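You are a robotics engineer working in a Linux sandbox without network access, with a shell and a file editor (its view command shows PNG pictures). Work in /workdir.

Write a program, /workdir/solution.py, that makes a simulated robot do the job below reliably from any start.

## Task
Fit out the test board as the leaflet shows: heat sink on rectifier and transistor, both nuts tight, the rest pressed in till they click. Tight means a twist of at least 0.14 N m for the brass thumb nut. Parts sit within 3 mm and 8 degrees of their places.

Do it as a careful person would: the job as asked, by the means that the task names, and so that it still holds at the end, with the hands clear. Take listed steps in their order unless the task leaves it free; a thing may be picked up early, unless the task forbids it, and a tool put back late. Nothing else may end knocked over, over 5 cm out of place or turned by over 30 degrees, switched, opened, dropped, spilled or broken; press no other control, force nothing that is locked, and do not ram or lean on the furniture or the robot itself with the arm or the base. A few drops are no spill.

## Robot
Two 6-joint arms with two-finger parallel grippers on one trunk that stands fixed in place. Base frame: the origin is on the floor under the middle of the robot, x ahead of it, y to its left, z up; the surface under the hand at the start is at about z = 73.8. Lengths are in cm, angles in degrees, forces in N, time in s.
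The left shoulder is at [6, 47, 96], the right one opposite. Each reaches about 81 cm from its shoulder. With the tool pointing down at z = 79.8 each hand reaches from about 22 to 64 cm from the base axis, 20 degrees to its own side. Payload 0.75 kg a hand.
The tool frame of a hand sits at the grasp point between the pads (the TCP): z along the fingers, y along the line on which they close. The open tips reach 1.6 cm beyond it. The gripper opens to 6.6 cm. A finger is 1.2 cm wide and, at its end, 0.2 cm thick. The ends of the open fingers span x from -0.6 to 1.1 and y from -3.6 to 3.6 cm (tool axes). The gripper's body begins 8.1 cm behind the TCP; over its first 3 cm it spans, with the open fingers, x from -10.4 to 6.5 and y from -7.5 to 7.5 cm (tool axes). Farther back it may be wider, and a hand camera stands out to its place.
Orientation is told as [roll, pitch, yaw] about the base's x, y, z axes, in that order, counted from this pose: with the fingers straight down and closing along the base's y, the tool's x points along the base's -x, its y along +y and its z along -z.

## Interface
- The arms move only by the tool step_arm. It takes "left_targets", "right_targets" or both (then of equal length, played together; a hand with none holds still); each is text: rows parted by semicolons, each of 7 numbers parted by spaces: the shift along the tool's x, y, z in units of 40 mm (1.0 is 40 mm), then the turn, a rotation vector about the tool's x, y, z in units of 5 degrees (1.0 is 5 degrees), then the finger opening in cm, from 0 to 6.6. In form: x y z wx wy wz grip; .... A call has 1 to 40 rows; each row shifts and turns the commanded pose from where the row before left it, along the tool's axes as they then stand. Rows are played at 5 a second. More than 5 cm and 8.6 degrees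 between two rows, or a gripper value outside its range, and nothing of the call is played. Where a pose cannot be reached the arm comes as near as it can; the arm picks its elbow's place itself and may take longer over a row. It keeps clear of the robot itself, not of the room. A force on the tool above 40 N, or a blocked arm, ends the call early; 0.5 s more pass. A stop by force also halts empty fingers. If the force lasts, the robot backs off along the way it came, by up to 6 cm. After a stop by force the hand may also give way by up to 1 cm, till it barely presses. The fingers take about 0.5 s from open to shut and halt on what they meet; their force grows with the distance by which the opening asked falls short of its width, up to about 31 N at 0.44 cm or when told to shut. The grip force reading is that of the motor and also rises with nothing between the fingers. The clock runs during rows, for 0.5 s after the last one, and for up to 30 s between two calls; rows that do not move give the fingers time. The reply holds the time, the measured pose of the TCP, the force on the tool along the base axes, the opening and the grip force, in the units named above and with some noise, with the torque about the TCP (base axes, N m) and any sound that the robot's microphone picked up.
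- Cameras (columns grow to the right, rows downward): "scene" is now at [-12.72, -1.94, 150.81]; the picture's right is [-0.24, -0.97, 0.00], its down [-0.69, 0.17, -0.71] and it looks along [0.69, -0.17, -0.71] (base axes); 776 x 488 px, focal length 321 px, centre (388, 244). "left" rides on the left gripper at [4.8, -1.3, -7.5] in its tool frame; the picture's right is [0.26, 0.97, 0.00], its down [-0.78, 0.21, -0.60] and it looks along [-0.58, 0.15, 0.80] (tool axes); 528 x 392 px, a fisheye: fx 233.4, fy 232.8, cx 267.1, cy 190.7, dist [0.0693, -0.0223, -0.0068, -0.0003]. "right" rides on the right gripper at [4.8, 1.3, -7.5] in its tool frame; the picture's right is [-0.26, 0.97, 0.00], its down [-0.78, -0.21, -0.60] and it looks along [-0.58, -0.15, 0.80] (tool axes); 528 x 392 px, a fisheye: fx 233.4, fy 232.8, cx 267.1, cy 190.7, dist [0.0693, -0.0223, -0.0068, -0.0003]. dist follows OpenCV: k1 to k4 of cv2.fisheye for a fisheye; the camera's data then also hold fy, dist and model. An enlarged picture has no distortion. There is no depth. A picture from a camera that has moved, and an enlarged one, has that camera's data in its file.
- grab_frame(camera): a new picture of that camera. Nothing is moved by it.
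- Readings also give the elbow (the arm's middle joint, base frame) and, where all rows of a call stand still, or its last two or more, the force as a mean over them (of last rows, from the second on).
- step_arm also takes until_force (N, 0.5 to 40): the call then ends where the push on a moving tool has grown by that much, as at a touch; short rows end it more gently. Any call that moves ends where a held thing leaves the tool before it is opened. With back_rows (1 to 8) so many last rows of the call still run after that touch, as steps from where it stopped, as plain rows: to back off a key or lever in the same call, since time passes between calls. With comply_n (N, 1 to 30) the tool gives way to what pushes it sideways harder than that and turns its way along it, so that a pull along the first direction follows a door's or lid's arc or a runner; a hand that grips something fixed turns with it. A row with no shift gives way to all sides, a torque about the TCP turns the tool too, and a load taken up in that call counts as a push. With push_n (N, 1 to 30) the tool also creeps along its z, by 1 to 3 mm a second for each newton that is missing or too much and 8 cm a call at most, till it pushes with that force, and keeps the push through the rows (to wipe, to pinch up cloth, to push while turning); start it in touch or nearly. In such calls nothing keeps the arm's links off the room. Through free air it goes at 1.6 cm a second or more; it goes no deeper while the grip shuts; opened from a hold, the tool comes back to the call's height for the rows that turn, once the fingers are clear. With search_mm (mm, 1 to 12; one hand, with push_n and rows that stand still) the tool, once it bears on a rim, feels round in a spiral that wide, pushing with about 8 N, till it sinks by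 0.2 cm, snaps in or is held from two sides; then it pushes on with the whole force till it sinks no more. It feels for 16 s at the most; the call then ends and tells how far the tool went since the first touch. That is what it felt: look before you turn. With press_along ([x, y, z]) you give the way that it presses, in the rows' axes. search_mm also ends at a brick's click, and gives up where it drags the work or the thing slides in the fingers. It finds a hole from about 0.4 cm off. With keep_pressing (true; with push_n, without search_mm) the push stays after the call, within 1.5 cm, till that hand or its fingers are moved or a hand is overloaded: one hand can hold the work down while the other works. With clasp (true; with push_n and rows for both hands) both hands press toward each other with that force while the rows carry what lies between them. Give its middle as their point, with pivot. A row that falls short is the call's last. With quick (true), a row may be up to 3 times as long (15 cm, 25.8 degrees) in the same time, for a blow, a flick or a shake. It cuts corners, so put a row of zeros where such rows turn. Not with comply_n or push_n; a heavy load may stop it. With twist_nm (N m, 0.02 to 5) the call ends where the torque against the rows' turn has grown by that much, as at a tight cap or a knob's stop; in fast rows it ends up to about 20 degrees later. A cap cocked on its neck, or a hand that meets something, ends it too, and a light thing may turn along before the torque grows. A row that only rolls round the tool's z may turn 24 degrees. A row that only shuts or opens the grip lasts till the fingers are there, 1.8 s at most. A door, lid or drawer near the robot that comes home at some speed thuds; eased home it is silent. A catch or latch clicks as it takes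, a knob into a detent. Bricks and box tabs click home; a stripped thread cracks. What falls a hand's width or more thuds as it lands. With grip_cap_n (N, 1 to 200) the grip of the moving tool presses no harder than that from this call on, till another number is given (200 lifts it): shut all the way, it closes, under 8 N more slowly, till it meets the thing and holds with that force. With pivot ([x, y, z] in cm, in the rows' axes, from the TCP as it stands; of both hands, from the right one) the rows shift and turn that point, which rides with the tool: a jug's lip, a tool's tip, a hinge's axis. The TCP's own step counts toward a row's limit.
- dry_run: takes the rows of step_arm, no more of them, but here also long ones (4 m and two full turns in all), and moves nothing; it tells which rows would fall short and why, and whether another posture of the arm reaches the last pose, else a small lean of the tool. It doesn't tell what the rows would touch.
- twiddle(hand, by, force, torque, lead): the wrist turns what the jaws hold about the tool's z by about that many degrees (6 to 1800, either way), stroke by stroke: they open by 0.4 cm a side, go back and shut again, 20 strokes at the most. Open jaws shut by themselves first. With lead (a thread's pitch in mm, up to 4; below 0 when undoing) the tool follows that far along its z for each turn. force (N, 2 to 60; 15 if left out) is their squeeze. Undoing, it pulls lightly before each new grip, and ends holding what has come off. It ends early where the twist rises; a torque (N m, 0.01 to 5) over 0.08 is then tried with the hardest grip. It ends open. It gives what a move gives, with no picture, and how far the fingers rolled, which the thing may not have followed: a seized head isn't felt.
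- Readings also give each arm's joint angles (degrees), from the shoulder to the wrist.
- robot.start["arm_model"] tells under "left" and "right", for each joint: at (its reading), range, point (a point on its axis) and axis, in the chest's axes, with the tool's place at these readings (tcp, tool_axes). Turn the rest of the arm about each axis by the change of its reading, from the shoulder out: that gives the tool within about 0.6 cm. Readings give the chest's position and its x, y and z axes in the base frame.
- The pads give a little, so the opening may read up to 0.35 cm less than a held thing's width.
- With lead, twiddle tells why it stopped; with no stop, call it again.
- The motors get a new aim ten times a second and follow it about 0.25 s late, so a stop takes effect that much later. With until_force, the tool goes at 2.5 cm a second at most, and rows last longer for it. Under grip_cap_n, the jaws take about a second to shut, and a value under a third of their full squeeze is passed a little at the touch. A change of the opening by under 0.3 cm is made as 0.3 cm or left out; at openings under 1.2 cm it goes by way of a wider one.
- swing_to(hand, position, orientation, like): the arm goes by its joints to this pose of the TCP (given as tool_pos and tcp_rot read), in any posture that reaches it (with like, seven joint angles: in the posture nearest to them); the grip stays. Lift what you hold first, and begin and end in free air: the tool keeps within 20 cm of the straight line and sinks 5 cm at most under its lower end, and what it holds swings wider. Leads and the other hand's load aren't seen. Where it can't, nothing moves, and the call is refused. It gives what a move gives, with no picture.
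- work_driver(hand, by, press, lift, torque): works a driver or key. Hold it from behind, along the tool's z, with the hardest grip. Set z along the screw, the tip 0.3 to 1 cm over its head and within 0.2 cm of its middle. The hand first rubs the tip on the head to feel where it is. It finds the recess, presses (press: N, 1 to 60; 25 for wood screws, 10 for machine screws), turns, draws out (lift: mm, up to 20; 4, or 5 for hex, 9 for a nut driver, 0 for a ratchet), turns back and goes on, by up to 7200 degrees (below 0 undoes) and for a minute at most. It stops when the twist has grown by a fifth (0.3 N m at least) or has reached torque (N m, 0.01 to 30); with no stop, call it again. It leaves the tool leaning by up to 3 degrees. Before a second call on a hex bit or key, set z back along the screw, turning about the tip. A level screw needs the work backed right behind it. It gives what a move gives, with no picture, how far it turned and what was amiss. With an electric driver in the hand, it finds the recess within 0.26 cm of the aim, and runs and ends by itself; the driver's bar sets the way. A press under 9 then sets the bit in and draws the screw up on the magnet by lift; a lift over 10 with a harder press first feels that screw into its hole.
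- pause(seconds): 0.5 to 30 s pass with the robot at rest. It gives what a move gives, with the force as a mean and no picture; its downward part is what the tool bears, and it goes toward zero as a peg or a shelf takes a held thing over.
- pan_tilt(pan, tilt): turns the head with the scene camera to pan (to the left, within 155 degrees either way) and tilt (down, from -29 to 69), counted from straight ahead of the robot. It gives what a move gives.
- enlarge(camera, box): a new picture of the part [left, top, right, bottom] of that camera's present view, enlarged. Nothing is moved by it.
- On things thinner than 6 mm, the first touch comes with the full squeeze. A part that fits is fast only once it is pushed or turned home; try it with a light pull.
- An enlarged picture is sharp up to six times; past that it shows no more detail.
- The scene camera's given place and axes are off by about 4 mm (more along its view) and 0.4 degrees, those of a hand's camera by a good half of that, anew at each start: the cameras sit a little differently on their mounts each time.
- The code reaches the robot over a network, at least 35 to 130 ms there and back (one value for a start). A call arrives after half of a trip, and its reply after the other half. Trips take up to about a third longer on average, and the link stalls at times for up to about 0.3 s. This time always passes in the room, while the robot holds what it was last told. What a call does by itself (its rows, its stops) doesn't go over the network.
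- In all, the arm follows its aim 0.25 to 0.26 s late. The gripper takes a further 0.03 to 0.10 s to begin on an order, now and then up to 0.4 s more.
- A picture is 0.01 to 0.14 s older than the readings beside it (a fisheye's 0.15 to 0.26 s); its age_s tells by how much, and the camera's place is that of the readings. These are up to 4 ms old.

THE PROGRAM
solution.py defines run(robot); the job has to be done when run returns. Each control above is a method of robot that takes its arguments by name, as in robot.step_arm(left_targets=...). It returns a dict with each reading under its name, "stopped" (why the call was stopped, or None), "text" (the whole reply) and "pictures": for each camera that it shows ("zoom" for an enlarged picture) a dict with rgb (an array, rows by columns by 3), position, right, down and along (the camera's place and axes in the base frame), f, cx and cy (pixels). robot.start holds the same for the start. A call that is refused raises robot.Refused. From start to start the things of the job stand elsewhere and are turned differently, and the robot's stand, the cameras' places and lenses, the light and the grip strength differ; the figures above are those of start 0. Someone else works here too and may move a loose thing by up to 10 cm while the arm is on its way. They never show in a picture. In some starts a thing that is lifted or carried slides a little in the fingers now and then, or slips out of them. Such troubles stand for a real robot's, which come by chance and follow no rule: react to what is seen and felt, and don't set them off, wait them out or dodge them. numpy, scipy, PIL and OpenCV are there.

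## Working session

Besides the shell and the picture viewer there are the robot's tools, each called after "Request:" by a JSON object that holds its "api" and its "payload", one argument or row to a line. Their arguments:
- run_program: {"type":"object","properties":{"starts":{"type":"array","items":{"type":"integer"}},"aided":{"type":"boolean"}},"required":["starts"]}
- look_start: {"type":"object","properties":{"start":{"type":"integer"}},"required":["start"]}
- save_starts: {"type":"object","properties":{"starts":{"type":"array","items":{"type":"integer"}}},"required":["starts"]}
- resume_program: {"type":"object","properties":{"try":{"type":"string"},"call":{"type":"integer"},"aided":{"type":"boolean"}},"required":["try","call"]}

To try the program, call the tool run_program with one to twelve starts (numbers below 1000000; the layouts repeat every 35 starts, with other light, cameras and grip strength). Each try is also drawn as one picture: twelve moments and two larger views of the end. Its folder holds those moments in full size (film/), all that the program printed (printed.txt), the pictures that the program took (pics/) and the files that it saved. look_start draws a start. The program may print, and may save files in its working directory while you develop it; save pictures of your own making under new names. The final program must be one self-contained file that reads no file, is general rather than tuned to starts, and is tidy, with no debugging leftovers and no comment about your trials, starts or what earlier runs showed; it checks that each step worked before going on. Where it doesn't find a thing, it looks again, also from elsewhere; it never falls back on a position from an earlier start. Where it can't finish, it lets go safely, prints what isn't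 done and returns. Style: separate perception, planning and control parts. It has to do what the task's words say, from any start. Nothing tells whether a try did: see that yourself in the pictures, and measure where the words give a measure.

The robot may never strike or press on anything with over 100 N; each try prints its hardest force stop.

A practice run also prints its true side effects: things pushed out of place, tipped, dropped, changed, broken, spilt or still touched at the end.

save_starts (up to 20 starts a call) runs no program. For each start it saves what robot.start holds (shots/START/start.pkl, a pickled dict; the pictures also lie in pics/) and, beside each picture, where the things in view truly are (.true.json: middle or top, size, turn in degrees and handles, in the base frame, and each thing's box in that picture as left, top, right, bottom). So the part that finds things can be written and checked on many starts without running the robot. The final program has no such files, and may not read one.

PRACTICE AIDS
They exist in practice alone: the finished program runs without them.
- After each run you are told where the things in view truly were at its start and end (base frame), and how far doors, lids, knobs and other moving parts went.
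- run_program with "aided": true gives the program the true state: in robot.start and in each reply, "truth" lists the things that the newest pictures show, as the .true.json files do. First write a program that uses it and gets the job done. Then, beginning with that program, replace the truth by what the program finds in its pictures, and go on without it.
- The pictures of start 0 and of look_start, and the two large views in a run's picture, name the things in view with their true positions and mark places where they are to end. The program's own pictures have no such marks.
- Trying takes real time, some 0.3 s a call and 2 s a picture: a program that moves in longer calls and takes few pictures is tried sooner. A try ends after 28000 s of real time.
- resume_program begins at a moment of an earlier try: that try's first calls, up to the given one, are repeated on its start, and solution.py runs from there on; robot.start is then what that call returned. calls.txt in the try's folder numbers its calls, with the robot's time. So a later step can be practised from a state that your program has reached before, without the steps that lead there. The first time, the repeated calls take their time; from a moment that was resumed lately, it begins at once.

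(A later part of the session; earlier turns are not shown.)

```bash
cd /workdir; cat src/h_plan.py
```

```text
# =============================================================================================
# Planning: free space, grasps and regrasps
# =============================================================================================

def skin(solids, spacing):
    """Points spread over the faces of solids."""
    points = []
    for solid in solids:
        for a, b, c in solid.corners[solid.hull.simplices]:
            count = math.ceil(max(norm(b - a), norm(c - a), norm(c - b)) / spacing * 2)
            points += [a + (b - a) * i / count + (c - a) * j / count
                       for i in range(count + 1) for j in range(count + 1 - i)]
    points = np.array(points)
    _, first = np.unique(np.floor(points / spacing), axis=0, return_index=True)
    return np.vstack([points[first]] + [solid.corners for solid in solids])


BLADE_POINTS = skin(FINGERS[1][:1], 0.3)
BLADE_POINTS = BLADE_POINTS[BLADE_POINTS[:, 2] > -2.5]
FINGER_POINTS = np.vstack([BLADE_POINTS, skin(FINGERS[1], 1.0)])
PALM_POINTS = skin(PALM + [LENS], 1.5)
KEEL = np.vstack([solid.corners for solid in PALM + [LENS]])


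def finger_points(opening, points=FINGER_POINTS):
    points = points + (0.0, opening / 2, 0.0)
    return np.vstack([points, points * (1, -1, 1)])


class Terrain:
    """The height of everything on the table, seen from above."""

    CELL, LOW, HIGH = 0.1, np.array([0.0, -80.0]), np.array([90.0, 70.0])

    def __init__(self, board, parts, floor=TABLE_HEIGHT):
        self.heights = np.full(np.round((self.HIGH - self.LOW) / self.CELL).astype(int), floor, np.float32)
        self.floor, self.widened = floor, {}
        bodies = [apply(board, body.corners) for body in BOARD_BODIES]
        bodies += [apply(part.pose, solid.corners) for part in parts for solid in part.kind.solids]
        for corners in sorted(bodies, key=lambda corners: corners[:, 2].max()):
            outline = cv2.convexHull(np.int32((corners[:, 1::-1] - self.LOW[::-1]) / self.CELL * 16))
            cv2.fillConvexPoly(self.heights, outline, max(float(corners[:, 2].max()), floor), cv2.LINE_8, 4)
        self.heights[:round(DECK_FRONT / self.CELL)] = DECK_HEIGHT
        ys = self.LOW[1] + self.CELL * np.arange(self.heights.shape[1])
        self.heights[:round(PEDESTAL_FRONT / self.CELL), np.abs(ys) > PEDESTAL_SIDE] = PEDESTAL_HEIGHT
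        behind = self.heights[round((board[0, 3] + CLUTTER_BEHIND) / self.CELL):]
        behind[:] = np.minimum(BOARD_HEIGHT + CLUTTER_SLOPE * self.CELL * np.arange(len(behind)), CLUTTER_HEIGHT)[:, None]

    def over(self, points, margin):
        """How far points lie above everything within a margin around them, less that margin."""
        if margin not in self.widened:
            cells = 2 * round(margin / self.CELL) + 1
            form = cv2.MORPH_ELLIPSE if margin < 1 else cv2.MORPH_RECT
            self.widened[margin] = cv2.dilate(self.heights, cv2.getStructuringElement(form, (cells, cells)))
        cells = np.rint((points[..., :2] - self.LOW) / self.CELL).astype(int)
        cells = np.clip(cells, 0, np.array(self.heights.shape) - 1)
        return points[..., 2] - self.widened[margin][cells[..., 0], cells[..., 1]] - margin

    def crowding(self, tools, opening, shut=None):
        """A cost for how near the gripper, open and shut to a width, comes to things; infinite if it touches."""
        if len(tools) > 300:
            return np.concatenate([self.crowding(half, opening, shut) for half in np.array_split(tools, 2)])
        fingers = np.vstack([finger_points(opening), finger_points(shut or opening, BLADE_POINTS)])
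        fingers, palm = apply_each(tools, fingers), apply_each(tools, PALM_POINTS)
        cost = np.zeros(len(tools))
        for points, margin, price in ((fingers, 0.0, np.inf), (fingers, 0.1, 0.8), (fingers, 0.2, 0.25),
                                      (fingers, 0.4, 0.1), (palm, 0.3, np.inf), (palm, 0.8, 0.3), (palm, 1.5, 0.2)):
            cost[self.over(points, margin).min(1) < 0] += price
        return cost


class Grasps:
    """All ways to hold a kind of part: the tool's poses in the part's frame, widths and costs."""

    def __init__(self, kind):
        found = []
        for at, half, cost in kind.grips:
            across, width, endwise = unit(np.array(half, float)), 2 * norm(half), half[2] > 0
            blades = finger_points(width + 0.1, BLADE_POINTS)
            angles = range(0, 360 // len(kind.alike) if endwise else 360, 5)
            for angle, side in itertools.product(angles, (1, -1) if kind.folds == 1 or endwise else (1,)):
                along = from_rotvec(across * angle) @ ((1.0, 0.0, 0.0) if endwise else -UP)
                rot = np.column_stack([np.cross(side * across, along), side * across, along])
                tool = pose(rot, at + (0.08 + 0.22 * (1 - along[2] ** 2) ** 2) * along - rot @ TIP)
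                if all(solid.depth(apply(tool, blades)).min() > 0 for solid in kind.solids):
                    found.append((tool, width, cost))
        self.tools, self.widths, self.costs = (np.array(column) for column in zip(*found))


class Transfer:
    """One carry: which hand takes a part how, and the pose at which it sets it down, finally or not."""

    def __init__(self, hand, grasp, width, start, end, final):
        self.hand, self.grasp, self.width, self.start, self.end, self.final = hand, grasp, width, start, end, final


class Ratchet:
    """The tool's poses, a step of angle apart and clockwise, for one stroke on a nut that is right down."""

    def __init__(self, hand, tools, step, opening):
        self.hand, self.tools, self.step, self.opening = hand, tools, step, opening
        self.stroke = step * (len(tools) - 1)

    def poses(self, angle, height):
        """Poses for a stroke of about so many degrees that begins at a height."""
        count = min(len(self.tools), 1 + max(1, round(angle / self.step)))
        first = (len(self.tools) - count) // 2
        return np.array([shifted(T, UP * max(0.0, height - PITCH * i * self.step / 360))
                         for i, T in enumerate(self.tools[first:first + count])])

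    def between(self, one, other):
        """The poses from the one turned most like one pose back to that most like another."""
        start, end = (np.abs(self.tools[:, :3, :3] - T[:3, :3]).sum((1, 2)).argmin() for T in (one, other))
        return self.tools[np.linspace(start, end, 1 + abs(end - start)).round().astype(int)]


def paced(path):
    """Every so many postures of a fine path, so that no joint has to hurry from one to the next."""
    effort = np.r_[0.0, np.cumsum((np.abs(np.diff(path, axis=0)) / (4, 3, 3, 7, 7, 8)).max(1))]
    marks = np.linspace(0, effort[-1], 1 + max(1, math.ceil(effort[-1])))[1:]
    return np.column_stack([np.interp(marks, effort, angles) for angles in path.T])


class Station:
    """Where a part may be, as poses with their prices, and the cost of each hand taking or leaving it by each grasp.

    The costs leave out the things around till crowding has been added.
    """

    def __init__(self, planner, kind, ways, terrain, spare, pressing=False):
        self.grasps, self.terrain, self.spare = planner.grasps(kind), terrain, spare
        self.poses = np.concatenate([T @ kind.alike for T, _ in ways])
        self.tools = self.poses[:, None] @ self.grasps.tools
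        above = (self.tools[..., 2, :3] @ KEEL.T).min(-1) + self.tools[..., 2, 3] > terrain.floor + 0.3
        self.all_costs = np.full((2, *above.shape), np.inf)
        self.all_costs[:, above] = [planner.strain(hand, self.tools[above], pressing) for hand in HANDS]
        self.all_costs += np.repeat([price for _, price in ways], len(kind.alike))[:, None]
        self.costs, self.complete = self.all_costs.min(1), False

    def add_crowding(self):
        for width in np.unique(self.grasps.widths):
            chosen = (self.all_costs < self.costs[:, None] + 4.5).any(0) & (self.grasps.widths == width)
            opening = min(width + self.spare, FULL_OPENING)
            self.all_costs[:, chosen] += self.terrain.crowding(self.tools[chosen], opening, width)
            self.all_costs[:, ~chosen & (self.grasps.widths == width)] = np.inf
        self.costs, self.complete = self.all_costs.min(1), True

    def pose(self, hand, grasp):
        return self.poses[self.all_costs[hand, :, grasp].argmin()]


class Planner:
    """Plans views, the order of work, and the cheapest series of carries, by way of the table if need be."""

    ROOM_TO_PICK, ROOM_TO_FREE = 0.9, 0.5
    CARRY_COST = 1.5
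    VIEWED = np.array([-2.5, 0.0, 7.5])

    def __init__(self, rig):
        self.rig = rig
        self.known_grasps, self.failures = {}, {}

    def grasps(self, kind):
        if kind not in self.known_grasps:
            self.known_grasps[kind] = Grasps(kind)
        return self.known_grasps[kind]

    def strain(self, hand, tools, pressing=False):
        """A cost for tool poses, infinite if they are out of reach.

        It grows with leaning, stretching, nearing the joints' limits or a pose where something went wrong
        and, to press, with seeing badly.
        """
        chain = self.rig.chains[hand]
        q = chain.posture(tools)
        room = chain.room(q)
        lean = np.degrees(np.arccos(np.clip(-tools[..., 2, 2], -1, 1)))
        cost = (lean / 70) ** 2 + np.maximum(0, 1 - room / (12 if pressing else 7)) ** 2 * 2
        cost += 2 * np.maximum(0, 0.5 - room) + (np.maximum(0, 48 - q[..., 2]) / 20) ** 2
        if pressing:
            cost += 0.5 * (1 + tools[..., 2, :3] @ unit(TIP - np.array(CAMERA_PLACES[hand]) * (1, 0, 1))) ** 2
        for T in self.failures.get(hand, ()):
            near = np.linalg.norm(tools[..., :3, 3] - T[:3, 3], axis=-1) < 6
            cost += near * ramp((tools[..., :3, :3] * T[:3, :3]).sum((-1, -2)), 2.85, 3.0)
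        return np.where((room > -1.5) & (lean < 64) & (q[..., 2] > 26), cost, np.inf)

    def board_views(self, hand):
        """Postures from which a hand's camera sees the board in many different ways."""
        chain, middle = self.rig.chains[hand], self.rig.board[:3, 3]
        heading = math.degrees(math.atan2(*(middle - chain.shoulder)[1::-1]))
        for distance, lean, aside, roll in ((26, 45, 0, 0), (42, 58, 0, 0), (19, 25, 0, 0), (22, 40, 35, -40),
                                            (22, 40, -35, 40), (20, 50, 0, 80), (24, 30, 0, 165), (20, 50, 0, -80)):
            sight = turn("z", heading + aside) @ turn("y", -lean)
            rot = sight @ TOOL_DOWN @ turn("z", roll) @ turn("y", 30)
            q = chain.solve(pose(rot, middle + distance * sight[:, 2] - rot @ CAMERA_PLACES[hand]), 3.0)
            if q is not None:
                yield q

    def viewpoint(self, point, span, terrain, arms, axis=None, shunned=()):
        """The hand and posture for a close look at a thing of some span, along an axis and away from some eyes."""
        rots = np.array([turn("z", heading) @ turn("y", -lean) @ TOOL_DOWN @ turn("z", roll)
                         for lean in (0, 20, 40) for heading in range(0, 360, 30 if lean else 360)
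                         for roll in range(0, 360, 30)])
        tools = np.array([pose(rot, point - rot @ self.VIEWED * stretch) for rot in rots for stretch in (1, 1 + span / 8)])
        clear = terrain.over(apply_each(tools, np.vstack([finger_points(FULL_OPENING), PALM_POINTS])), 1.5).min(1) > 0
        best = []
        for hand, arm in arms.items():
            eyes = apply_each(tools, np.array([CAMERA_PLACES[hand]]))[:, 0] - point
            rays, q = unit(eyes), arm.chain.posture(tools)
            hidden = terrain.over(point + rays[:, None] * np.arange(0.5, 9, 0.5)[:, None], 0.2).min(1) < 0
            cost = self.strain(hand, tools) + 3 * hidden + 4 * (rays[:, 2] - 0.85) ** 2 + np.abs(q - arm.q).max(1) / 300
            cost += np.abs(np.linalg.norm(eyes, axis=1) - 14 - 0.6 * span) / 15
            cost += 0.0 if axis is None else 4 * np.maximum(0, 0.65 - np.abs(rays @ axis))
            for eye in shunned:
                cost += 2 * np.maximum(0, rays @ unit(eye - point) - 0.5)
            cost = np.where(clear & np.isfinite(cost) & (arm.chain.room(q) > 3), cost, np.inf)
            best.append((cost.min(), hand, q[cost.argmin()]))
        cost, hand, q = min(best, key=lambda entry: entry[0])
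        if not np.isfinite(cost):
            raise Unreachable("no hand can get a close look")
        return hand, q

    def staging_poses(self, kind, terrain, rests):
        """Poses at which a part might be set down, resting in some ways, at the roomiest spots near the board."""
        board = self.rig.board[:3, 3]
        taken = (terrain.heights > terrain.floor + 0.4).astype(np.uint8)
        free = cv2.distanceTransform(1 - taken, cv2.DIST_L2, 5) * terrain.CELL
        spots = []
        for y_from, y_to in ((-26, -10), (-10, 0), (0, 10), (10, 22)):
            xs, ys = np.meshgrid(board[0] + np.arange(-17.0, -2, 0.5), board[1] + np.arange(y_from, y_to, 0.5))
            cells = np.rint((np.stack([xs, ys]) - terrain.LOW[:, None, None]) / terrain.CELL).astype(int)
            merit = np.minimum(free[cells[0], cells[1]], kind.span / 2 + 3.0) - 0.02 * np.abs(ys)
            best = np.unravel_index(merit.argmax(), merit.shape)
            if free[tuple(cells[:, best[0], best[1]])] > min(kind.span / 2 + 0.6, 3.0):
                spots.append((xs[best], ys[best], TABLE_HEIGHT))
        rests = [pose(turn("z", yaw)) @ rest for rest in rests
                 for yaw in range(0, 360 if rest[2, 2] < 0.999 else 360 // len(kind.alike), 15)]
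        body = skin(kind.solids, 0.4)
        poses = [shifted(rest, spot) for spot in spots for rest in rests]
        return [T for T in poses if terrain.over(apply(T, body), 0.4).min() > -0.5]

    def final_station(self, place, terrain):
        ways = [(self.rig.board @ T, price) for T, price in place.ways_to_leave()]
        station = Station(self, place.kind, ways, terrain, self.ROOM_TO_FREE, True)
        station.add_crowding()
        return station

    def first_transfer(self, part, place, others):
        """The first carry on the best way of a part to a place."""
        kind, grasps = part.kind, self.grasps(part.kind)
        floor = float(np.clip(part.corners[:, 2].min() - 0.05, TABLE_HEIGHT - 0.3, TABLE_HEIGHT))
        terrain = Terrain(self.rig.board, others)
        here = Station(self, kind, [(part.pose, 0.0)], Terrain(self.rig.board, others, floor), self.ROOM_TO_PICK)
        here.add_crowding()
        ends = [self.final_station(place, terrain)]
        carry = grasps.costs + self.CARRY_COST
        if (here.costs + ends[0].costs + carry).min() > 2 * self.CARRY_COST + 0.3:
            staging = self.staging_poses(kind, terrain, [rest for rest in RESTS[kind] if usual(kind, rest)])
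            ends += [Station(self, kind, [(T, 0.0)], terrain, self.ROOM_TO_PICK) for T in staging]
        while True:
            costs = np.array([end.costs for end in ends])
            onward, after = np.r_[0.0, np.full(len(ends) - 1, np.inf)], np.zeros(len(ends), int)
            for _ in range(3):
                options = costs + onward[:, None, None]
                through = (costs + carry + options.min(0)).reshape(len(ends), -1)
                onward[1:], after[1:] = through.min(1)[1:], options.argmin(0).ravel()[through.argmin(1)][1:]
            total = here.costs + carry + costs + onward[:, None, None]
            end, hand, grasp = np.unravel_index(total.argmin(), total.shape)
            if not np.isfinite(total.min()):
                raise Mishap(f"no way is found to take the {kind.name} to its place")
            unsure = [ends[i] for i in {end, after[end], after[after[end]]} if not ends[i].complete]
            if not unsure:
                note("plan", kind.name, HANDS[hand], "final" if end == 0 else "stage", "cost %.1f w %.1f" % (total.min(), grasps.widths[grasp]), "lean", *[round(angle_between((T @ grasps.tools[grasp])[:3, 2], -UP)) for T in (here.pose(hand, grasp), ends[end].pose(hand, grasp))], "room", *[round(float(self.rig.chains[HANDS[hand]].room(self.rig.chains[HANDS[hand]].posture(T @ grasps.tools[grasp])))) for T in (here.pose(hand, grasp), ends[end].pose(hand, grasp))])  #DEV
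                return Transfer(HANDS[hand], grasps.tools[grasp], grasps.widths[grasp], here.pose(hand, grasp),
                                ends[end].pose(hand, grasp), end == 0)
            for station in unsure:
                station.add_crowding()

    def cost_to_leave(self, hold, poses, terrain):
        """The cost of leaving a part, as it is held, at each of some poses."""
        tools = poses @ inverse(hold.grip)
        cost = self.strain(hold.arm.hand, tools)
        reached = np.isfinite(cost)
        cost[reached] += terrain.crowding(tools[reached], min(hold.width + self.ROOM_TO_FREE, FULL_OPENING))
        return cost

    def pusher(self, part, terrain, shift):
        """The hand and the tool's pose for shut fingertips on a part's top, shifted along it."""
        top = apply(part.pose, (shift, 0.0, part.kind.size[2]))
        rots = [turn("z", heading) @ turn("y", -lean) @ TOOL_DOWN @ turn("z", roll) for roll in (0, 180)
                for lean in range(0, 61, 10) for heading in range(0, 360, 10)]
        tools = np.array([pose(rot, top - rot @ (TIP + np.sign(-rot[2, 0].round(2)) * np.array([TIP_HALF_WIDTH, 0, 0])))
                          for rot in rots])
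        crowding = terrain.crowding(pose(None, UP * 0.45) @ tools, 0.0)
        costs = np.array([self.strain(hand, tools, True) + crowding for hand in HANDS])
        if not np.isfinite(costs.min()):
            raise Mishap(f"no hand reaches the top of the {part.kind.name}")
        hand, best = np.unravel_index(costs.argmin(), costs.shape)
        return HANDS[hand], tools[best]

    def ratchets(self, foot, terrain, roll, opening, crowding):
        """All strokes with which a hand, rolled by an angle, can turn a nut that stands at a point, with their merits."""
        pinch, step = foot + UP * (KINDS["nut"].grips[0][0][2] + abs(roll) / 120), 360 / FLUTES / 8
        for hand, lean in itertools.product(HANDS, range(0, 61, 3)):
            chain = self.rig.chains[hand]
            outward = math.degrees(math.atan2(*(foot - chain.shoulder)[1::-1]))
            rots = [turn("z", outward + heading) @ turn("y", -lean) @ TOOL_DOWN @ turn("z", roll)
                    for heading in np.arange(170, -171, -step)]
            tools = np.array([pose(rot, pinch + (0.2 - abs(roll) / 100) * rot[:, 2] - rot @ TIP) for rot in rots])
            q = chain.posture(tools)
            pace = np.abs(np.gradient(q, axis=0)).max(1) / step
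            good = (chain.room(q) > 0.8) & (pace < 6) & (q[:, 2] > 26)
            good[good] = terrain.crowding(tools[good], opening) < crowding
            for chosen, worth in ((good & (q[:, 2] > 44), 1.0), (good, 0.55)):
                for usable, run in itertools.groupby(range(len(tools)), chosen.__getitem__):
                    run = list(run)
                    if usable and len(run) > 4:
                        merit = worth * min(step * (len(run) - 1), 240.0) - 0.2 * lean - 3 * pace[run].max()
                        yield merit, Ratchet(hand, tools[run], step, opening)

    def ratchet(self, foot, terrain):
        """The best stroke for a nut; where room is scant, the fingers open less and one is raised over its neighbours."""
        found = list(self.ratchets(foot, terrain, 0, 3.2, 0.9))
        for roll, crowding in ((0, 0.9), (8, 0.9), (-8, 0.9), (15, 2.0), (-15, 2.0)):
            if not any(ratchet.stroke > 22 for _, ratchet in found):
                found += self.ratchets(foot, terrain, roll, 2.8, crowding)
        if not found:
            raise Mishap("no hand can turn the nut")
        best = max(found, key=lambda entry: entry[0])[1]
        note("ratchet", best.hand, best.stroke, best.opening, "lean", round(angle_between(best.tools[0][:3, 2], -UP)), "tilt %.0f" % np.degrees(best.tools[0][2, 1]), "elbow %.0f" % self.rig.chains[best.hand].posture(best.tools)[:, 2].min())  #DEV
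        return best

    def next_place(self, places, parts):
        """Of the places of one step, the one that would get hardest to fill once the others are."""
        def cost(place, filled):
            terrain = Terrain(self.rig.board, parts + [Part(other.kind, self.rig.board @ other.pose) for other in filled])
            station = self.final_station(place, terrain)
            return min((station.costs + station.grasps.costs).min(), 20.0)

        def regret(place):
            return round(cost(place, [other for other in places if other is not place]) - cost(place, []), 1)

        return max(places, key=regret) if len(places) > 1 else places[0]


def route(chain, q, goal, terrain, points, margin=1.2):
    """Postures from q to a goal posture: straight up, over all that is in the way, and straight down.

    points, in the tool frame, are kept clear of the terrain.
    """
    ends = [chain.forward(q), chain.forward(goal)]
    count = 3 + int(max(np.abs(goal - q).max() / 6, norm(ends[1][:3, 3] - ends[0][:3, 3]) / 2.5))
    shares = (1 - np.cos(np.linspace(0, np.pi, count))) / 2
    tools = np.array([chain.forward(q + share * (goal - q)) for share in shares])
    lifts = np.maximum(0, -terrain.over(apply_each(tools, points), margin).min(1))
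    lifts = np.max([np.pad(lifts, 2, "edge")[i:i + count] for i in range(5)], 0)
    lifts = np.max(lifts - 0.8 * np.abs(np.subtract.outer(range(count), range(count))), 1)
    rising, sinking = (np.linspace(0, lift, 1 + math.ceil(lift / 0.9))[:-1] for lift in lifts[[0, -1]])
    path = chain.posture(np.array([shifted(ends[0], UP * lift) for lift in rising[1:]]
                                  + [shifted(T, UP * lift) for T, lift in zip(tools, lifts)]
                                  + [shifted(ends[1], UP * lift) for lift in sinking[::-1]]))
    if not np.isfinite(path).all():
        raise Mishap("the arm can't rise over what is in its way")
    return path


class Hunch:
    """Weighted guesses of how far a held part truly is from where it is thought to be, narrowed by touch."""

    PLAY = 0.11

    def __init__(self, covariance, line_of_sight):
        covariance = covariance + np.eye(3) * 0.07 ** 2 + np.outer(line_of_sight, line_of_sight) * 0.15 ** 2
        self.errors = np.random.default_rng(0).multivariate_normal(np.zeros(3), covariance, 3000)
        self.errors[::5] *= 2.2
        self.weights = np.ones(len(self.errors))

    def add_height(self, height):
        """The part touched the rim, thought to be this far over it."""
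        self.weights *= 0.02 + np.exp(-0.5 * ((height + self.errors[:, 2]) / 0.09) ** 2)

    def add_miss(self, at):
        """The part came to rest on the rim, thought to be this far from the middle of the opening."""
        self.weights *= 1 - 0.85 * ramp(np.abs(at + self.errors)[:, :2].max(1), self.PLAY + 0.05, self.PLAY - 0.03)

    def best_aim(self):
        """The sideways offset at which the part is likeliest to go in."""
        aims = grid(0.6, 0.04)
        across = np.linalg.norm(aims[:, None, :2] + self.errors[:, :2], axis=2)
        return aims[(np.exp(-0.5 * (across / self.PLAY) ** 2) @ self.weights).argmax()]
```

```bash
cd /workdir; cat src/c_models.py; sed -n 1,75p src/d_view.py
```

```text
# =============================================================================================
# Models: the gripper, the parts and the board
# =============================================================================================

TIP = np.array([0.28, 0.0, 1.6])
TIP_HALF_WIDTH = 0.44
FULL_OPENING = 6.6
CAMERA_PLACES = {"left": (4.77, -1.27, -7.5), "right": (4.77, 1.27, -7.5)}


def prism(sections):
    """Solid through rectangles, each given as (z, x from, x to, y from, y to)."""
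    return Solid([(x, y, z) for z, x0, x1, y0, y1 in sections for x in (x0, x1) for y in (y0, y1)])


def finger(side):
    """A shut finger in the tool frame: blade, knuckle and carriage."""
    end, waist = (1.6, -0.16, 0.72, 0.0, 0.18), (-4.1, -2.4, 2.0, 0.5, 2.4)
    pieces = ([end, waist], [waist, (-5.2, -2.9, 3.1, 0.6, 2.6), (-6.5, -2.9, 3.1, 0.7, 2.6)],
              [(-6.5, -2.1, 2.1, 0.7, 2.6), (-8.3, -2.1, 2.1, 0.7, 2.6)])
    return [prism([(z, x0, x1, side * y0, side * y1) for z, x0, x1, y0, y1 in piece]) for piece in pieces]


FINGERS = {side: finger(side) for side in (-1, 1)}
PALM = [prism([(-8.1, -2.2, 2.2, -7.6, 7.6), (-11.0, -2.2, 2.2, -7.6, 7.6)]),
        prism([(-11.0, -3.0, 3.0, -3.0, 3.0), (-23.0, -3.0, 3.0, -3.0, 3.0)]),
        prism([(-9.5, -10.4, -5.0, -2.4, 2.4), (-11.7, -11.3, -2.0, -2.4, 2.4), (-14.0, -8.5, -2.0, -2.4, 2.4)])]
LENS = prism([(-7.0, 4.6, 5.8, -2.3, 2.3), (-8.2, 2.0, 6.6, -2.6, 2.6), (-9.4, 2.0, 6.0, -2.6, 2.6)])

BLACK, GREY, BROWN = (45, 45, 45), (180, 180, 180), (150, 80, 45)
BRASS, ORANGE, YELLOW = (200, 140, 25), (240, 145, 45), (250, 215, 50)
PURPLE, BLUE, TEAL, RED = (140, 65, 180), (55, 110, 210), (50, 180, 170), (230, 65, 55)
SPOTS = np.array(list(itertools.product((-0.62, 0.0, 0.62), repeat=3)))


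class Kind:
    """A kind of part, with its origin in the middle of its foot, z up and x along its length.

    folds tells how many turns about z leave it the same (0: any). Each grip gives the point midway
    between two spots that can be pinched, the way from there to one of them, and how much it is shunned.
    """

    def __init__(self, name, size, solids, folds, grips, drawn=None, lines=()):
        self.name, self.size, self.solids, self.folds = name, np.array(size, float), solids, folds
        self.shape = Shape(drawn or solids, lines, 0.2 if drawn else 0.12)
        self.coarse = Shape(solids, lines, 0.3 if drawn else 0.25)
        self.colour = max(solids, key=lambda solid: (solid.colour != BLACK, solid.hull.volume)).colour
        self.lid = name.endswith("can")
        self.with_lid = Shape(solids, ring_lines(0.8 * size[0], UP * size[2])) if self.lid else self.shape
        self.marked = len(solids) == 1
        self.bleed = {BLACK: 0.2, GREY: 0.0}.get(self.colour, 0.7)
        self.spots = [solid.middle + (solid.corners.max(0) - solid.middle) * SPOTS for solid in solids]
        self.corners = np.vstack([solid.corners for solid in solids])
        self.middle, self.span = UP * size[2] / 2, norm(size)
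        self.grips = grips + [(self.middle, self.middle, 0.8)]
        count = folds or 24
        self.alike = np.array([pose(turn("z", 360 * i / count)) for i in range(count)])
        self.upended = pose(turn("x", 180), 2 * self.middle)

    def nearest_like(self, T, other):
        """Of the poses that look the same as T, the one turned most like another."""
        relative = T[:3, :3].T @ other[:3, :3]
        angle = math.degrees(math.atan2(relative[1, 0] - relative[0, 1], relative[0, 0] + relative[1, 1]))
        step = 360 / self.folds if self.folds else 1e-3
        return T @ pose(turn("z", round(angle / step) * step))

    def levelled(self, T):
        """A round part's pose spun about its axis till its x is level."""
        return T if self.folds else T @ pose(turn("z", math.degrees(math.atan2(-T[2, 0], T[2, 1]))))

    def coloured_spots(self, eye):
        """Colour of each solid, with those spots inside it that no solid of another colour hides."""
        for solid, spots in zip(self.solids, self.spots):
            for other in self.solids:
                if other.colour != solid.colour:
                    spots = spots[~other.hides(spots, eye)]
            yield solid.colour, spots


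def ring_lines(diameter, at):
    """A circle that shows on a level face."""
    ring = circle(diameter, 16)
    return [(a + at, b + at, unit(UP - 0.17 * unit(a + b)), unit(UP + 0.17 * unit(a + b)), RIDGE)
            for a, b in zip(ring, np.roll(ring, -1, 0))]


def hole_lines(diameter, at):
    rim = circle(diameter, 12)
    return [(a + at, b + at, UP, -unit(a + b), RIDGE) for a, b in zip(rim, np.roll(rim, -1, 0))]


def heat_sink():
    plate = block((13.4, 3.6, 0.4), UP * 0.2, GREY)
    fins = [block((5.0, 0.22, 2.1), (0, y, 1.45), GREY) for y in np.linspace(-1.7, 1.7, 8)]
    holes = hole_lines(0.6, (-5.6, 0, 0.4)) + hole_lines(0.6, (5.6, 0, 0.4))
    return Kind("heat sink", (13.4, 3.6, 2.5), [plate, block((5.0, 3.6, 2.1), UP * 1.45, GREY)], 2,
                box_grips(1.3, 5.0, 3.6), [plate] + fins, holes)


def box_grips(height, length, width, cost=0.0):
    """Grips on a box's faces, and on opposite upright edges."""
    at, x, y = UP * height, length / 2, width / 2
    return [(at, (x, 0, 0), cost), (at, (0, y, 0), cost), (at, (x - 0.03, y - 0.03, 0), cost + 1.2),
            (at, (x - 0.03, 0.03 - y, 0), cost + 1.2)]


def box_kind(name, size, colour, height, folds=2, more_grips=()):
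    return Kind(name, size, [block(size, UP * size[2] / 2, colour, 0.08)], folds,
                box_grips(height, *size[:2]) + list(more_grips))


def flat_kind(name, size, colour, folds):
    """A low box that needs no push, so it may also be held high up and near one side."""
    x, y = size[0] / 2, size[1] / 2
    aside = [grip for k in (-1, 1) for inset, cost in ((0.55, 0.5), (0.3, 1.0))
             for grip in (((0, k * (y - inset), 1.0), (x, 0, 0), cost), ((k * (x - inset), 0, 1.0), (0, y, 0), cost))]
    return box_kind(name, size, colour, 0.8, folds, box_grips(1.05, *size[:2], 0.3) + aside)


def can_kind(name, diameter, height, colour, grip_height):
    return Kind(name, (diameter, diameter, height), [drum(diameter, height, UP * height / 2, colour, radius=0.05)], 0,
                [(UP * grip_height, (diameter / 2, 0, 0), 0.0)])


KINDS = {kind.name: kind for kind in (
    flat_kind("rectifier", (2.8, 2.8, 1.2), BROWN, 4),
    flat_kind("transistor", (3.6, 2.4, 1.2), BLACK, 2),
    heat_sink(),
    Kind("nut", (2.1, 2.1, 1.2), [drum(2.08, 0.85, UP * 0.775, BRASS), drum(1.3, 0.4, UP * 0.2, BRASS)], 0,
         [(UP * 0.78, (1.05, 0, 0), 0.0), (UP * 0.98, (1.05, 0, 0), 0.6)]),
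    Kind("transformer", (2.4, 2.2, 2.6), [block((2.4, 2.2, 0.8), UP * 0.4, BLACK, 0.05),
                                          block((2.44, 0.84, 1.8), UP * 1.7, BLACK, 0.03),
                                          block((1.68, 2.2, 1.56), UP * 1.6, ORANGE, 0.3)], 2,
         [(UP * 1.6, (1.2, 0, 0), 0.0), (UP * 1.55, (0, 1.1, 0), 0.1)]),
    box_kind("grey capacitor", (3.6, 2.2, 3.0), GREY, 1.7),
    box_kind("black capacitor", (3.6, 1.6, 2.6), BLACK, 1.55),
    Kind("choke", (3.2, 2.0, 3.8), [block((3.2, 2.0, 0.8), UP * 0.4, BLACK, 0.1),
                                    drum(2.8, 1.42, UP * 2.3, ORANGE, "y", 0.15)], 2,
         [(UP * 2.3, (1.5, 0, 0), 0.0), (UP * 3.0, (0, 0.75, 0), 0.3)] + box_grips(2.3, 3.0, 1.5)[2:]),
    can_kind("purple can", 1.25, 2.1, PURPLE, 1.3),
    can_kind("blue can", 1.6, 2.6, BLUE, 1.5),
    box_kind("relay", (2.1, 1.7, 2.0), TEAL, 1.3),
    box_kind("yellow capacitor", (2.6, 1.3, 2.1), YELLOW, 1.3),
    can_kind("buzzer", 1.5, 1.5, BLACK, 1.05),
    Kind("control card", (4.4, 1.0, 3.4), [block((4.4, 1.0, 0.8), UP * 0.4, BLUE),
                                           block((4.4, 0.28, 2.6), UP * 2.1, BLUE),
                                           block((2.2, 0.2, 0.9), (0, -0.24, 2.06), BLACK)], 1,
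         [(UP * 1.25, (2.2, 0, 0), 0.0), (UP * 2.7, (0, 0.15, 0), 0.3)]),
    box_kind("fuse carrier", (3.0, 1.2, 1.8), RED, 1.2),
)}

# What the leaflet shows: the number of the step, the kind of part, its place on the board, and how it is fixed.
LAID, SCREWED, CLICKED = "laid", "screwed", "clicked"
LEAFLET = (
    (2, "rectifier", (-5.4, 6.0, 0.0), LAID),
    (2, "transistor", (-1.0, 6.0, 0.0), LAID),
    (3, "heat sink", (-3.0, 6.0, 1.2), LAID),
    (4, "nut", (-8.6, 6.0, 1.6), SCREWED),
    (4, "nut", (2.6, 6.0, 1.6), SCREWED),
    (5, "choke", (8.0, 6.0, 0.0), CLICKED),
    (5, "transformer", (8.2, 1.2, 0.0), CLICKED),
    (5, "grey capacitor", (3.0, 1.2, 0.0), CLICKED),
    (5, "black capacitor", (-2.4, 1.2, 0.0), CLICKED),
    (5, "black capacitor", (-7.6, 1.2, 0.0), CLICKED),
    (6, "purple can", (8.4, -2.8, 0.0), CLICKED),
    (6, "blue can", (4.7, -2.8, 0.0), CLICKED),
    (6, "blue can", (1.0, -2.8, 0.0), CLICKED),
    (6, "relay", (-3.4, -2.8, 0.0), CLICKED),
    (6, "yellow capacitor", (-8.0, -2.8, 0.0), CLICKED),
    (7, "buzzer", (6.0, -6.2, 0.0), CLICKED),
    (7, "control card", (-1.0, -6.2, 0.0), CLICKED),
    (7, "fuse carrier", (-7.6, -6.2, 0.0), CLICKED),
)
TABLE_HEIGHT, FLOOR_GUESS = 73.8, 73.72
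BOARD_HEIGHT = 75.56
BOARD_FRAME = (23.6, 19.1)
WALL, STUD_DIAMETER, STUD_HEIGHT = 0.32, 0.5, 2.6
PITCH, FLUTES, FIRST_THREAD = 0.08, 16, 0.53


class Place:
    """Where a part belongs, in the board's frame: x to the right, y to the back, z up from its face."""

    def __init__(self, step, name, at, fixing):
        self.step, self.kind, self.at, self.fixing = step, KINDS[name], np.array(at), fixing
        self.pose = pose(None, at)
        self.wall_height = 0.0 if at[2] else 0.36 if fixing == LAID else 0.59
        self.entry = self.wall_height or STUD_HEIGHT - at[2]

    def ways_to_leave(self):
        """The poses in which the part may be let go there, each with how much it is shunned.

        A part that is only laid in its socket drops into line from a small turn, or with one end still raised.
        """
        if self.fixing == LAID and self.wall_height:
            return [(pose(turn("z", yaw) @ turn("y", roll), self.at + UP * self.kind.size[0] * abs(math.radians(roll)) / 2),
                     0.5 * abs(yaw) + 0.3 * abs(roll)) for yaw in (0, -1.5, 1.5) for roll in (0, -3, 3, -5.5, 5.5)]
        return [(shifted(self.pose, UP * FIRST_THREAD * (self.fixing == SCREWED)), 0.0)]

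    def rim(self, out, height):
        """Corners of the part's outline, widened by out, at a height over the board."""
        size = self.kind.size
        if self.kind.folds == 0:
            corners = circle(size[0] + 2 * out, 24)
        else:
            corners = np.array([[-1, -1, 0], [1, -1, 0], [1, 1, 0], [-1, 1, 0]]) * (size / 2 + out)
        return corners + self.at + UP * height

    def wall_lines(self):
        """Outer top edges of the socket's white wall."""
        corners = self.rim(WALL, self.wall_height)
        return [(a, b, UP, unit(np.cross(b - a, UP)), GRADED) for a, b in zip(corners, np.roll(corners, -1, 0))]

    def wall(self):
        return Solid(np.vstack([self.rim(WALL, 0.0), self.rim(WALL, self.wall_height)]))


PLACES = list(itertools.starmap(Place, LEAFLET))
SOCKETS = [place for place in PLACES if place.wall_height]
BOARD_SHAPE = Shape([], [line for place in SOCKETS for line in place.wall_lines()], 0.2)


class Part:
    """A part and its pose when last seen, with the close views of it there and how sure it is which end is its top."""

    def __init__(self, kind, T, sureness=0.0):
        self.kind, self.pose, self.sureness = kind, T, sureness
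        self.views, self.support, self.leaning = [], 0.0, False
        self.place = None

    @property
    def well_known(self):
        """Whether one view fitted very well or two agreed, and it is clear which end is its top."""
        return len(self.views) > (self.support < 0.85) and self.sureness >= 0.9

    def sits_at(self, T, highest):
        miss = difference(self.kind.nearest_like(self.pose, T), T)
        return norm(miss[:2]) < 0.3 and -0.3 < miss[2] < highest and norm(miss[3:]) < 6

    @property
    def centre(self):
        return apply(self.pose, self.kind.middle)

    @property
    def corners(self):
        return apply(self.pose, self.kind.corners)


def standing(kind, rot):
    """The pose of a part, turned so, that touches a level top at z = 0 with its middle over the origin."""
    middle = rot @ kind.middle
    return pose(rot, (-middle[0], -middle[1], -(kind.corners @ rot[2]).min()))


def usual(kind, rest):
    """Whether a way to rest is upright or about the lowest."""
    return rest[2, 2] > 0.9 or rest[2, 2] > -0.9 and apply(rest - RESTS[kind][0], kind.middle)[2] < 0.06


def resting_poses(kind):
    """The ways a part can rest on a level top, lowest first."""
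    hull = Solid(kind.corners)
    ways = {}
    for down in (-UP, (0, 1, 0), (0, -1, 0), UP, (1, 0, 0), (-1, 0, 0)):
        towards = hull.planes[:, :3] @ down
        facing = hull.planes[towards > 0.9]
        normal = facing[np.argmax((facing[:, :3] @ kind.middle + facing[:, 3]) / (facing[:, :3] @ down)), :3]
        normal = np.array(down, float) if kind.folds == 0 else normal
        if any(angle_between(T[:3, :3] @ normal, other) < 10 for other in ways for T in kind.alike):
            continue
        ways[tuple(normal)] = standing(kind, Rotation.align_vectors([-UP], [normal])[0].as_matrix())
    return sorted(ways.values(), key=lambda T: round(apply(T, kind.middle)[2], 1))


def ways_to_lie(kind):
    """Resting poses at all headings, without those that would look the same, and whether each is a usual one."""
    count = 12 * math.ceil(norm(kind.size[:2]) / 1.9)
    ways = {}
    for rest, heading in itertools.product(RESTS[kind], np.arange(count) * 360 / count):
        T = pose(turn("z", heading)) @ rest
        looks = [np.r_[corners.mean(0), np.cov(corners.T).ravel(), (corners[:, :2] ** 4).mean() * (kind.folds > 0)]
                 for corners in (apply(T, solid.corners) for solid in kind.solids)]
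        ways.setdefault(tuple(np.round(np.ravel(looks) + 1e-6, 3)), (T, usual(kind, rest)))
    return list(ways.values())


def laid_flat(kind, T):
    """A pose turned about the part's middle into the nearest way to rest on a level top."""
    T = kind.levelled(T)
    up = max(((rest @ alike)[2, :3] for rest in RESTS[kind] for alike in kind.alike), key=lambda up: up @ T[2, :3])
    rot = Rotation.align_vectors([UP], [T[:3, :3] @ up])[0].as_matrix() @ T[:3, :3]
    return pose(rot, apply(T, kind.middle) - rot @ kind.middle)


RESTS = {kind: resting_poses(kind) for kind in KINDS.values()}
WAYS_TO_LIE = {kind: ways_to_lie(kind) for kind in KINDS.values()}
STUDS = [place.at * (1, 1, 0) for place in PLACES if place.fixing == SCREWED]
BOARD_BODIES = ([block((*BOARD_FRAME, 2.0), -UP)] + [place.wall() for place in SOCKETS]
                + [drum(STUD_DIAMETER, STUD_HEIGHT, at + UP * STUD_HEIGHT / 2) for at in STUDS])
DECK_FRONT, DECK_HEIGHT = 17.4, 83.6
PEDESTAL_FRONT, PEDESTAL_SIDE, PEDESTAL_HEIGHT = 15.0, 37.0, 92.0
CLUTTER_BEHIND, CLUTTER_SLOPE, CLUTTER_HEIGHT = 12.5, 1.7, 104.0

# =============================================================================================
# Perception: pictures, and fitting a shape's edges to them
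# =============================================================================================

def sample(image, pixels):
    """Interpolated colours at an array of (column, row) places."""
    flat = np.asarray(pixels, np.float32).reshape(-1, 2)
    count = len(flat)
    flat = np.vstack([flat, np.zeros((-count % 256 + 256 * (count == 0), 2), np.float32)]).reshape(-1, 256, 2)
    values = cv2.remap(image, flat, None, cv2.INTER_LINEAR, borderMode=cv2.BORDER_REPLICATE)
    return values.reshape(-1, *image.shape[2:])[:count].reshape(*np.shape(pixels)[:-1], *image.shape[2:])


def camera_pose(picture):
    left, _, right = np.linalg.svd(np.column_stack([picture[k] for k in ("right", "down", "along")]))
    return pose(left @ right, picture["position"])


class View:
    """A picture with its lens and the camera's pose, and the bodies known to stand in its way.

    reading is what the robot told of that pose: joint angles for a hand, the pose itself for the head.
    """

    def __init__(self, picture, camera="scene", reading=None):
        self.image = cv2.GaussianBlur(picture["rgb"].astype(np.float32), (0, 0), 0.7)
        self.pose = camera_pose(picture)
        self.camera, self.reading = camera, self.pose if reading is None else reading
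        self.focal = np.array([picture["f"], picture.get("fy", picture["f"])], float)
        self.centre = np.array([picture["cx"], picture["cy"]], float) - 0.5
        self.bend = np.array(picture["dist"], float) if picture.get("model") == "fisheye" else None
        self.size = np.array(self.image.shape[1::-1])
        self.blockers = []

    @property
    def eye(self):
        return self.pose[:3, 3]

    def within(self, frame):
        """The same view, told in another frame."""
        other, back = copy.copy(self), inverse(frame)
        other.pose = back @ self.pose
        other.blockers = [(back @ T, solids, grow) for T, solids, grow in self.blockers]
        return other

    def behind(self, bodies, point, radius):
        """The same view with those of some more bodies in its way that may hide a ball around a point.

        Each body is given by its pose, its solids and a margin.
        """
        other, ray = copy.copy(self), unit(point - self.eye)
        other.blockers, distance = list(self.blockers), norm(point - self.eye)
        for T, solids, grow in bodies:
            offsets = apply(T, [solid.middle for solid in solids]) - self.eye
            along = np.clip(offsets @ ray, 0, distance)
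            gaps = np.linalg.norm(offsets - along[:, None] * ray, axis=1) - radius * along / distance
            near = [solid for solid, gap in zip(solids, gaps) if gap < solid.reach + grow]
            other.blockers += [(T, near, grow)] if near else []
        return other

    def project(self, points):
        local = (np.asarray(points, float) - self.eye) @ self.pose[:3, :3]
        if self.bend is None:
            return self.centre + self.focal * local[..., :2] / np.maximum(local[..., 2:], 1e-3)
        off = np.maximum(np.linalg.norm(local[..., :2], axis=-1, keepdims=True), 1e-9)
        angle = np.minimum(np.arctan2(off, local[..., 2:]), 1.45)
        angle = angle * np.polyval(np.r_[self.bend[::-1], 1.0], angle ** 2)
        return self.centre + self.focal * local[..., :2] / off * angle

    def shows(self, points, border=3):
        """Which points fall inside the picture with no known body in front."""
        points = np.atleast_2d(points)
        pixels = self.project(points)
        inside = ((pixels > border) & (pixels < self.size - 1 - border)).all(1)
```

```bash
cd /workdir; cat dev/harness.py; cat dev/x1.py; cat dev/y3.py; cat dev/y5.py; cat dev/r5.py
```

```text
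# ---- development harness
import pickle,os,sys,time,io
np.set_printoptions(suppress=True,linewidth=200,precision=2,floatmode='fixed')
NAMES={'bridge rectifier':'rectifier','power transistor':'transistor','long heat sink':'heat sink','choke coil':'choke','black box capacitor':'black capacitor','grey box capacitor':'grey capacitor','small transformer':'transformer','yellow box capacitor':'yellow capacitor','plug-in relay':'relay','blue can capacitor':'blue can','purple can capacitor':'purple can','fuse carrier':'fuse carrier','control card':'control card','round buzzer':'buzzer','brass thumb nut':'nut'}
class G: tap=None; job=None; log=None; loud=False; shows=0; stop=None; cpu=time.process_time()
class Tap:
    def __init__(s,robot): s._r=robot; s.start=robot.start; s.Refused=robot.Refused; s.n=0; s.now=robot.start.get('truth') or []; s.clock=0; s.last=robot.start
    def __getattr__(s,name):
        if name.startswith('__'): raise AttributeError(name)
        def call(**kw):
            r=getattr(s._r,name)(**kw); s.n+=1; s.now=r.get('truth') or []
            if 'left_tool_pos' in r:
                s.last=r; s.clock=r['clock']
                ex=[l for l in r['text'].split('\n') if l and not l.startswith(('left_','right_','clock','chest','head','left joints','right joints','stops so far','stopped in'))]
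                if ex or r['stopped']: note('  <%s>'%name,r['stopped'] or '',' '.join(ex)[:400])
            return r
        return call
def overlay(view,kind,T):
    im=np.clip(view.image,0,255).astype(np.uint8).copy()
    i,p,a,o=kind.shape.seen_from(apply(inverse(T),view.eye)); w=apply(T,p); w=w[view.shows(w)] if len(w) else w
    for u,v in view.project(w): cv2.circle(im,(int(u*16),int(v*16)),14,(255,0,255),-1,cv2.LINE_AA,4)
    return im
def note(*a,quiet=0,show=None):
    if G.log is None: G.log=open('log.txt','a')
    n=G.tap.n if G.tap else 0
    line='%d '%n+' '.join(str(x) for x in a if x is not None)
    if show:
        os.makedirs('ov',exist_ok=True); G.shows+=1
        cv2.imwrite('ov/%04d_%d.jpg'%(n,G.shows),overlay(*show)[...,::-1])
    G.log.write(line+'\n'); G.log.flush()
    if G.loud and not quiet: print(line)
def truth(part,place=None):
    l=[x for x in G.tap.now if NAMES.get(x['name'])==part.kind.name]
    if not l: return None
    x=min(l,key=lambda x:norm(np.subtract(x['centre'],part.centre))); c=np.array(x['centre'])
    B=G.job.rig.board[:3,3]; B=np.array([round((B[0]-3.3)/5)*5+3.3,round((B[1]-.2)/5)*5+.2,75.56])
    p=min((p for p in PLACES if p.kind is part.kind),key=lambda p:norm(B+[p.at[1],-p.at[0],0]-c))
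    return 'true %s yaw %.0f tilt %.0f'%(c-B-[p.at[1],-p.at[0],p.at[2]+part.kind.middle[2]],x['yaw'],x['tilt'])
class Pk(pickle.Pickler):
    def persistent_id(s,o):
        if isinstance(o,Kind): return ('k',o.name)
        if isinstance(o,Place): return ('p',PLACES.index(o))
        if isinstance(o,Tap): return ('r',0)
        if isinstance(o,type) and globals().get(o.__name__) is o and o.__module__==Job.__module__: return ('c',o.__name__)
    def reducer_override(s,o):
        if type(o).__module__==Job.__module__ and not isinstance(o,type) and hasattr(o,'__dict__') and not callable(o):
            d=dict(o.__dict__)
            if isinstance(o,View): d['image']=np.clip(o.image+0.5,0,255).astype(np.uint8)
            if isinstance(o,Planner): d['known_grasps']={}
            if isinstance(o,Job): d.pop('troubles',0)
            return (object.__new__,(type(o),),d)
        return NotImplemented
class Un(pickle.Unpickler):
    def persistent_load(s,i): return {'k':lambda:KINDS[i[1]],'p':lambda:PLACES[i[1]],'r':lambda:G.tap,'c':lambda:globals()[i[1]]}[i[0]]()
def checkpoint(job,extra=None):
    Pk(open('cp%d.pkl'%G.tap.n,'wb')).dump((job,G.tap.n,extra)); note('CHECKPOINT clock %.0f cpu %.0f'%(G.tap.clock,time.process_time()-G.cpu),[p.kind.name[:5] for p in job.scene.parts if p.place][-2:])
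def load(f):
    job,n,extra=Un(open(f,'rb')).load()
    if G.tap: G.tap.n=n
    for v in [v for p in job.scene.parts for v in p.views]+list(job.scene.lenses.values()): v.image=v.image.astype(np.float32)
    G.job=job; G.extra=extra; return job
def begin(robot,state=None):
    G.tap=Tap(robot)
    if isinstance(state,(list,tuple)): state=[s for s in state if s.split('/')[0].split('_')[1]==os.getcwd().split('_')[-1]][0]
    G.job=load('/workdir/runs/'+state) if state else Job(G.tap)
    upgrade(G.job)
    if state and 'left_tool_pos' in robot.start and max(np.abs(G.job.arms[h].q-read_joints(robot.start,h)).max() for h in HANDS)>1: print('REPLAY DIFFERS'); raise Enough
    return G.job
def upgrade(job):
    if G.tap: job.troubles=(Mishap,G.tap.Refused,ValueError)
    for o,k,v in [(job,'prepared',True),(job,'checked',False),(job.planner,'failures',{}),(job.worker,'clicked',set())]+[(p,'support',0.0) for p in job.scene.parts]+[(a,'calls',50) for a in job.arms.values()]:
        if not hasattr(o,k): setattr(o,k,v)
    for o,k,v in [(p,'leaning',False) for p in job.scene.parts]+[(a,k,v) for a in job.arms.values() for k,v in (('sounds',[]),('astray',False),('play_of_joints',Arm.PLAY.copy()))]:
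        if not hasattr(o,k): setattr(o,k,v)
class Enough(Exception): pass
def on_progress(job):
    checkpoint(job)
    if G.stop and G.stop(job): raise Enough
def on_mishap(job):
    import traceback; e=sys.exc_info()[1]; note('MISHAP',e,[f.name for f in traceback.extract_tb(e.__traceback__)][1:]); checkpoint(job)
    G.mishaps=getattr(G,'mishaps',0)+1
    if G.mishaps>getattr(G,'max_mishaps',99): raise Enough
def zoom(job,hand,part):
    o='left' if hand=='right' else 'right'
    job.scene.look(o,job.arms[o].tool[:3,3]-UP*30,2); job.scene.look('scene',part.centre,5); job.scene.look(hand,part.centre,4)
_play,_aims=Arm.play,Arm.aims
def _aims2(s,path,loads=None):
    G.path=np.array(path),loads; return _aims(s,path,loads)
def _play2(s,aims,openings=None,**o):
    q0=s.q.copy(); path=getattr(G,'path',None); G.path=None; bias=np.array(s.bias)
    try: _play(s,aims,openings,**o)
    finally:
        with open('arm.pkl','ab') as f: pickle.dump(dict(n=G.tap.n,by=sys._getframe(1).f_code.co_name,hand=s.hand,q0=q0,path=path,cmd=s.nominal.posture(np.array(aims)),q=s.q.copy(),bias=bias,F=s.reply[s.hand+'_ft_force'],M=s.reply[s.hand+'_moment'],w=s.nominal.weight(s.q),tag=getattr(G,'tag',None)),f)
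Arm.play,Arm.aims=_play2,_aims2
def armlog(run):
    out=[]
    with open('/workdir/runs/%s/arm.pkl'%run,'rb') as f:
        while f.peek(1): out.append(pickle.load(f))
    return out

def dump(tag,*what):
    if not G.tap: return
    os.makedirs('dump',exist_ok=True); Pk(open('dump/%s%04d.pkl'%(tag,G.tap.n),'wb')).dump((what,G.tap.now))
_fih,_exa=found_in_hand,Scene.examine
def found_in_hand(view,kind,grip):
    h=G.tap and G.job.worker.hold
    if h: dump('hand',view,kind,grip,h.arm.tool)
    return _fih(view,kind,grip)
def _examine(s,part,view):
    dump('exam',part,view,[(p.kind,p.pose,p.place) for p in s.others(part)],s.rig.board); return _exa(s,part,view)
Scene.examine=_examine
def start_no(): return int(os.getcwd().split('start')[-1])
def run(robot):
    G.views=[]; G.max_mishaps=4
    if 35<=start_no()<350: Worker.tighten_nuts=lambda s:setattr(s,'nuts_tight',True)
    try:
        job=begin(robot); job.build(); print('checked',job.checked)
    except Enough as e: print('end',e)
    checkpoint(job,G.views)
import sys; exec(open('/workdir/dev/lib.py').read())
def ld(run):
    job=load(sorted(glob.glob('/workdir/runs/%s/cp*.pkl'%run))[-1]); E=G.extra
    for v in [b[0] for b in E['boards']+E['over']]+[c[1] for c in E['close']]: v.image=v.image.astype(np.float32)
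    return job,E
def walls(view,T):
    pts=[]
    for p in SOCKETS:
        c=p.rim(0.2,p.wall_height); pts+=[a+(b-a)*t for a,b in zip(c,np.roll(c,-1,0)) for t in ((0.5,) if len(c)>4 else np.linspace(.1,.9,6))]
    w=apply(T,pts); w=w[view.shows(w)]
    return sample(view.image,view.project(w))
if __name__=='__main__':
  for run in sys.argv[1:]:
    job,E=ld(run); print(run)
    for cam in ('scene','left','right'):
        out=[]
        for v,_ in E['boards']:
            if v.camera!=cam: continue
            v.pose=job.rig.camera(cam,v.reading); T=fit_shape([v],BOARD_SHAPE,job.rig.board,(.3,.3,.3,1,1,1)).pose
            c=walls(v,T); c=c[c.sum(1)>=np.median(c.sum(1))]; m=np.median(c,0); out.append('%d,%d,%d'%tuple(m))
        print('  ',cam,' '.join(out))
import pickle,numpy as np,cv2,collections
exec(open('/workdir/dev/lib.py').read())
rows=pickle.load(open('/tmp/cols.pkl','rb'))
for norm_ in (0,1):
    D=collections.defaultdict(list)
    for r in rows:
        m=r['mat'] if np.isfinite(r['mat']).all() else r['top']+[0,.065]
        g=np.exp(-np.array([m[0],0,m[1]])*norm_); g/=g.mean()
        for n,c in r['cols']: D[n].append(cv2.cvtColor(np.float32([[c*g]]),cv2.COLOR_RGB2HSV)[0,0])
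    print('norm',norm_)
    for n,v in D.items():
        v=np.array(v); h0,s0,v0=cv2.cvtColor(np.float32([[KINDS[n].colour]]),cv2.COLOR_RGB2HSV)[0,0]
        print('%17s'%n,len(v),'h0 %d s0 %.2f'%(h0,s0),'dh',np.percentile(wrapped(v[:,0]-h0),[0,10,50,90,100]).round().astype(int),'s',np.percentile(v[:,1],[0,10,50,90,100]),'v',np.percentile(v[:,2],[0,50,100]).astype(int))
exec(open('/workdir/dev/lib.py').read())
import sys
os.chdir('/tmp'); out=[]
def note(*a,**k): out.append(' '.join(map(str,a[2:])))
for s in map(int,sys.argv[1:]):
    st=pickle.load(open(f'/workdir/shots/{s}/start.pkl','rb')); rig=Rig(st)
    rig.first_guess=true_board(s)
    tr={}
    for c in ('scene','left','right'):
        for x in json.load(open(f'/workdir/shots/{s}/pics/000_{c}.true.json'))['things']: tr[x['name'],tuple(x['centre'])]=x
    parts=[Part(*true_pose(x)) for x in tr.values() if x['name'] in NAMES]
    for p in parts: p.pose=p.kind.levelled(p.pose)
    pl=Planner(rig); print(s,rig.board[:3,3]); todo=list(PLACES)
    while todo:
        t=time.time(); place=pl.next_place([p for p in todo if p.step==todo[0].step],[p for p in parts if p.place]); todo.remove(place); t1=time.time()-t
        c=[p for p in parts if p.kind is place.kind and not p.place]; goal=rig.board@place.pose
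        if not c: parts.append(Part(place.kind,goal)); parts[-1].place=place; continue
        p=c[0]; out.clear(); t=time.time()
        for n in range(4):
            try: x=pl.first_transfer(p,place,[o for o in parts if o is not p])
            except Mishap: out.append('NONE'); pickle.dump((p.pose,[(o.kind.name,o.pose) for o in parts if o is not p],goal),open(f'/tmp/none_{s}_{p.kind.name[:4]}.pkl','wb')); break
            p.pose=x.end
            if x.final: break
        p.pose=goal; p.place=place
        print('  ',place.kind.name[:9].ljust(9),'%.1f+%.1fs'%(t1,time.time()-t),' | '.join(out))
import resource; print('RSS MB',resource.getrusage(resource.RUSAGE_SELF).ru_maxrss/1024)
```

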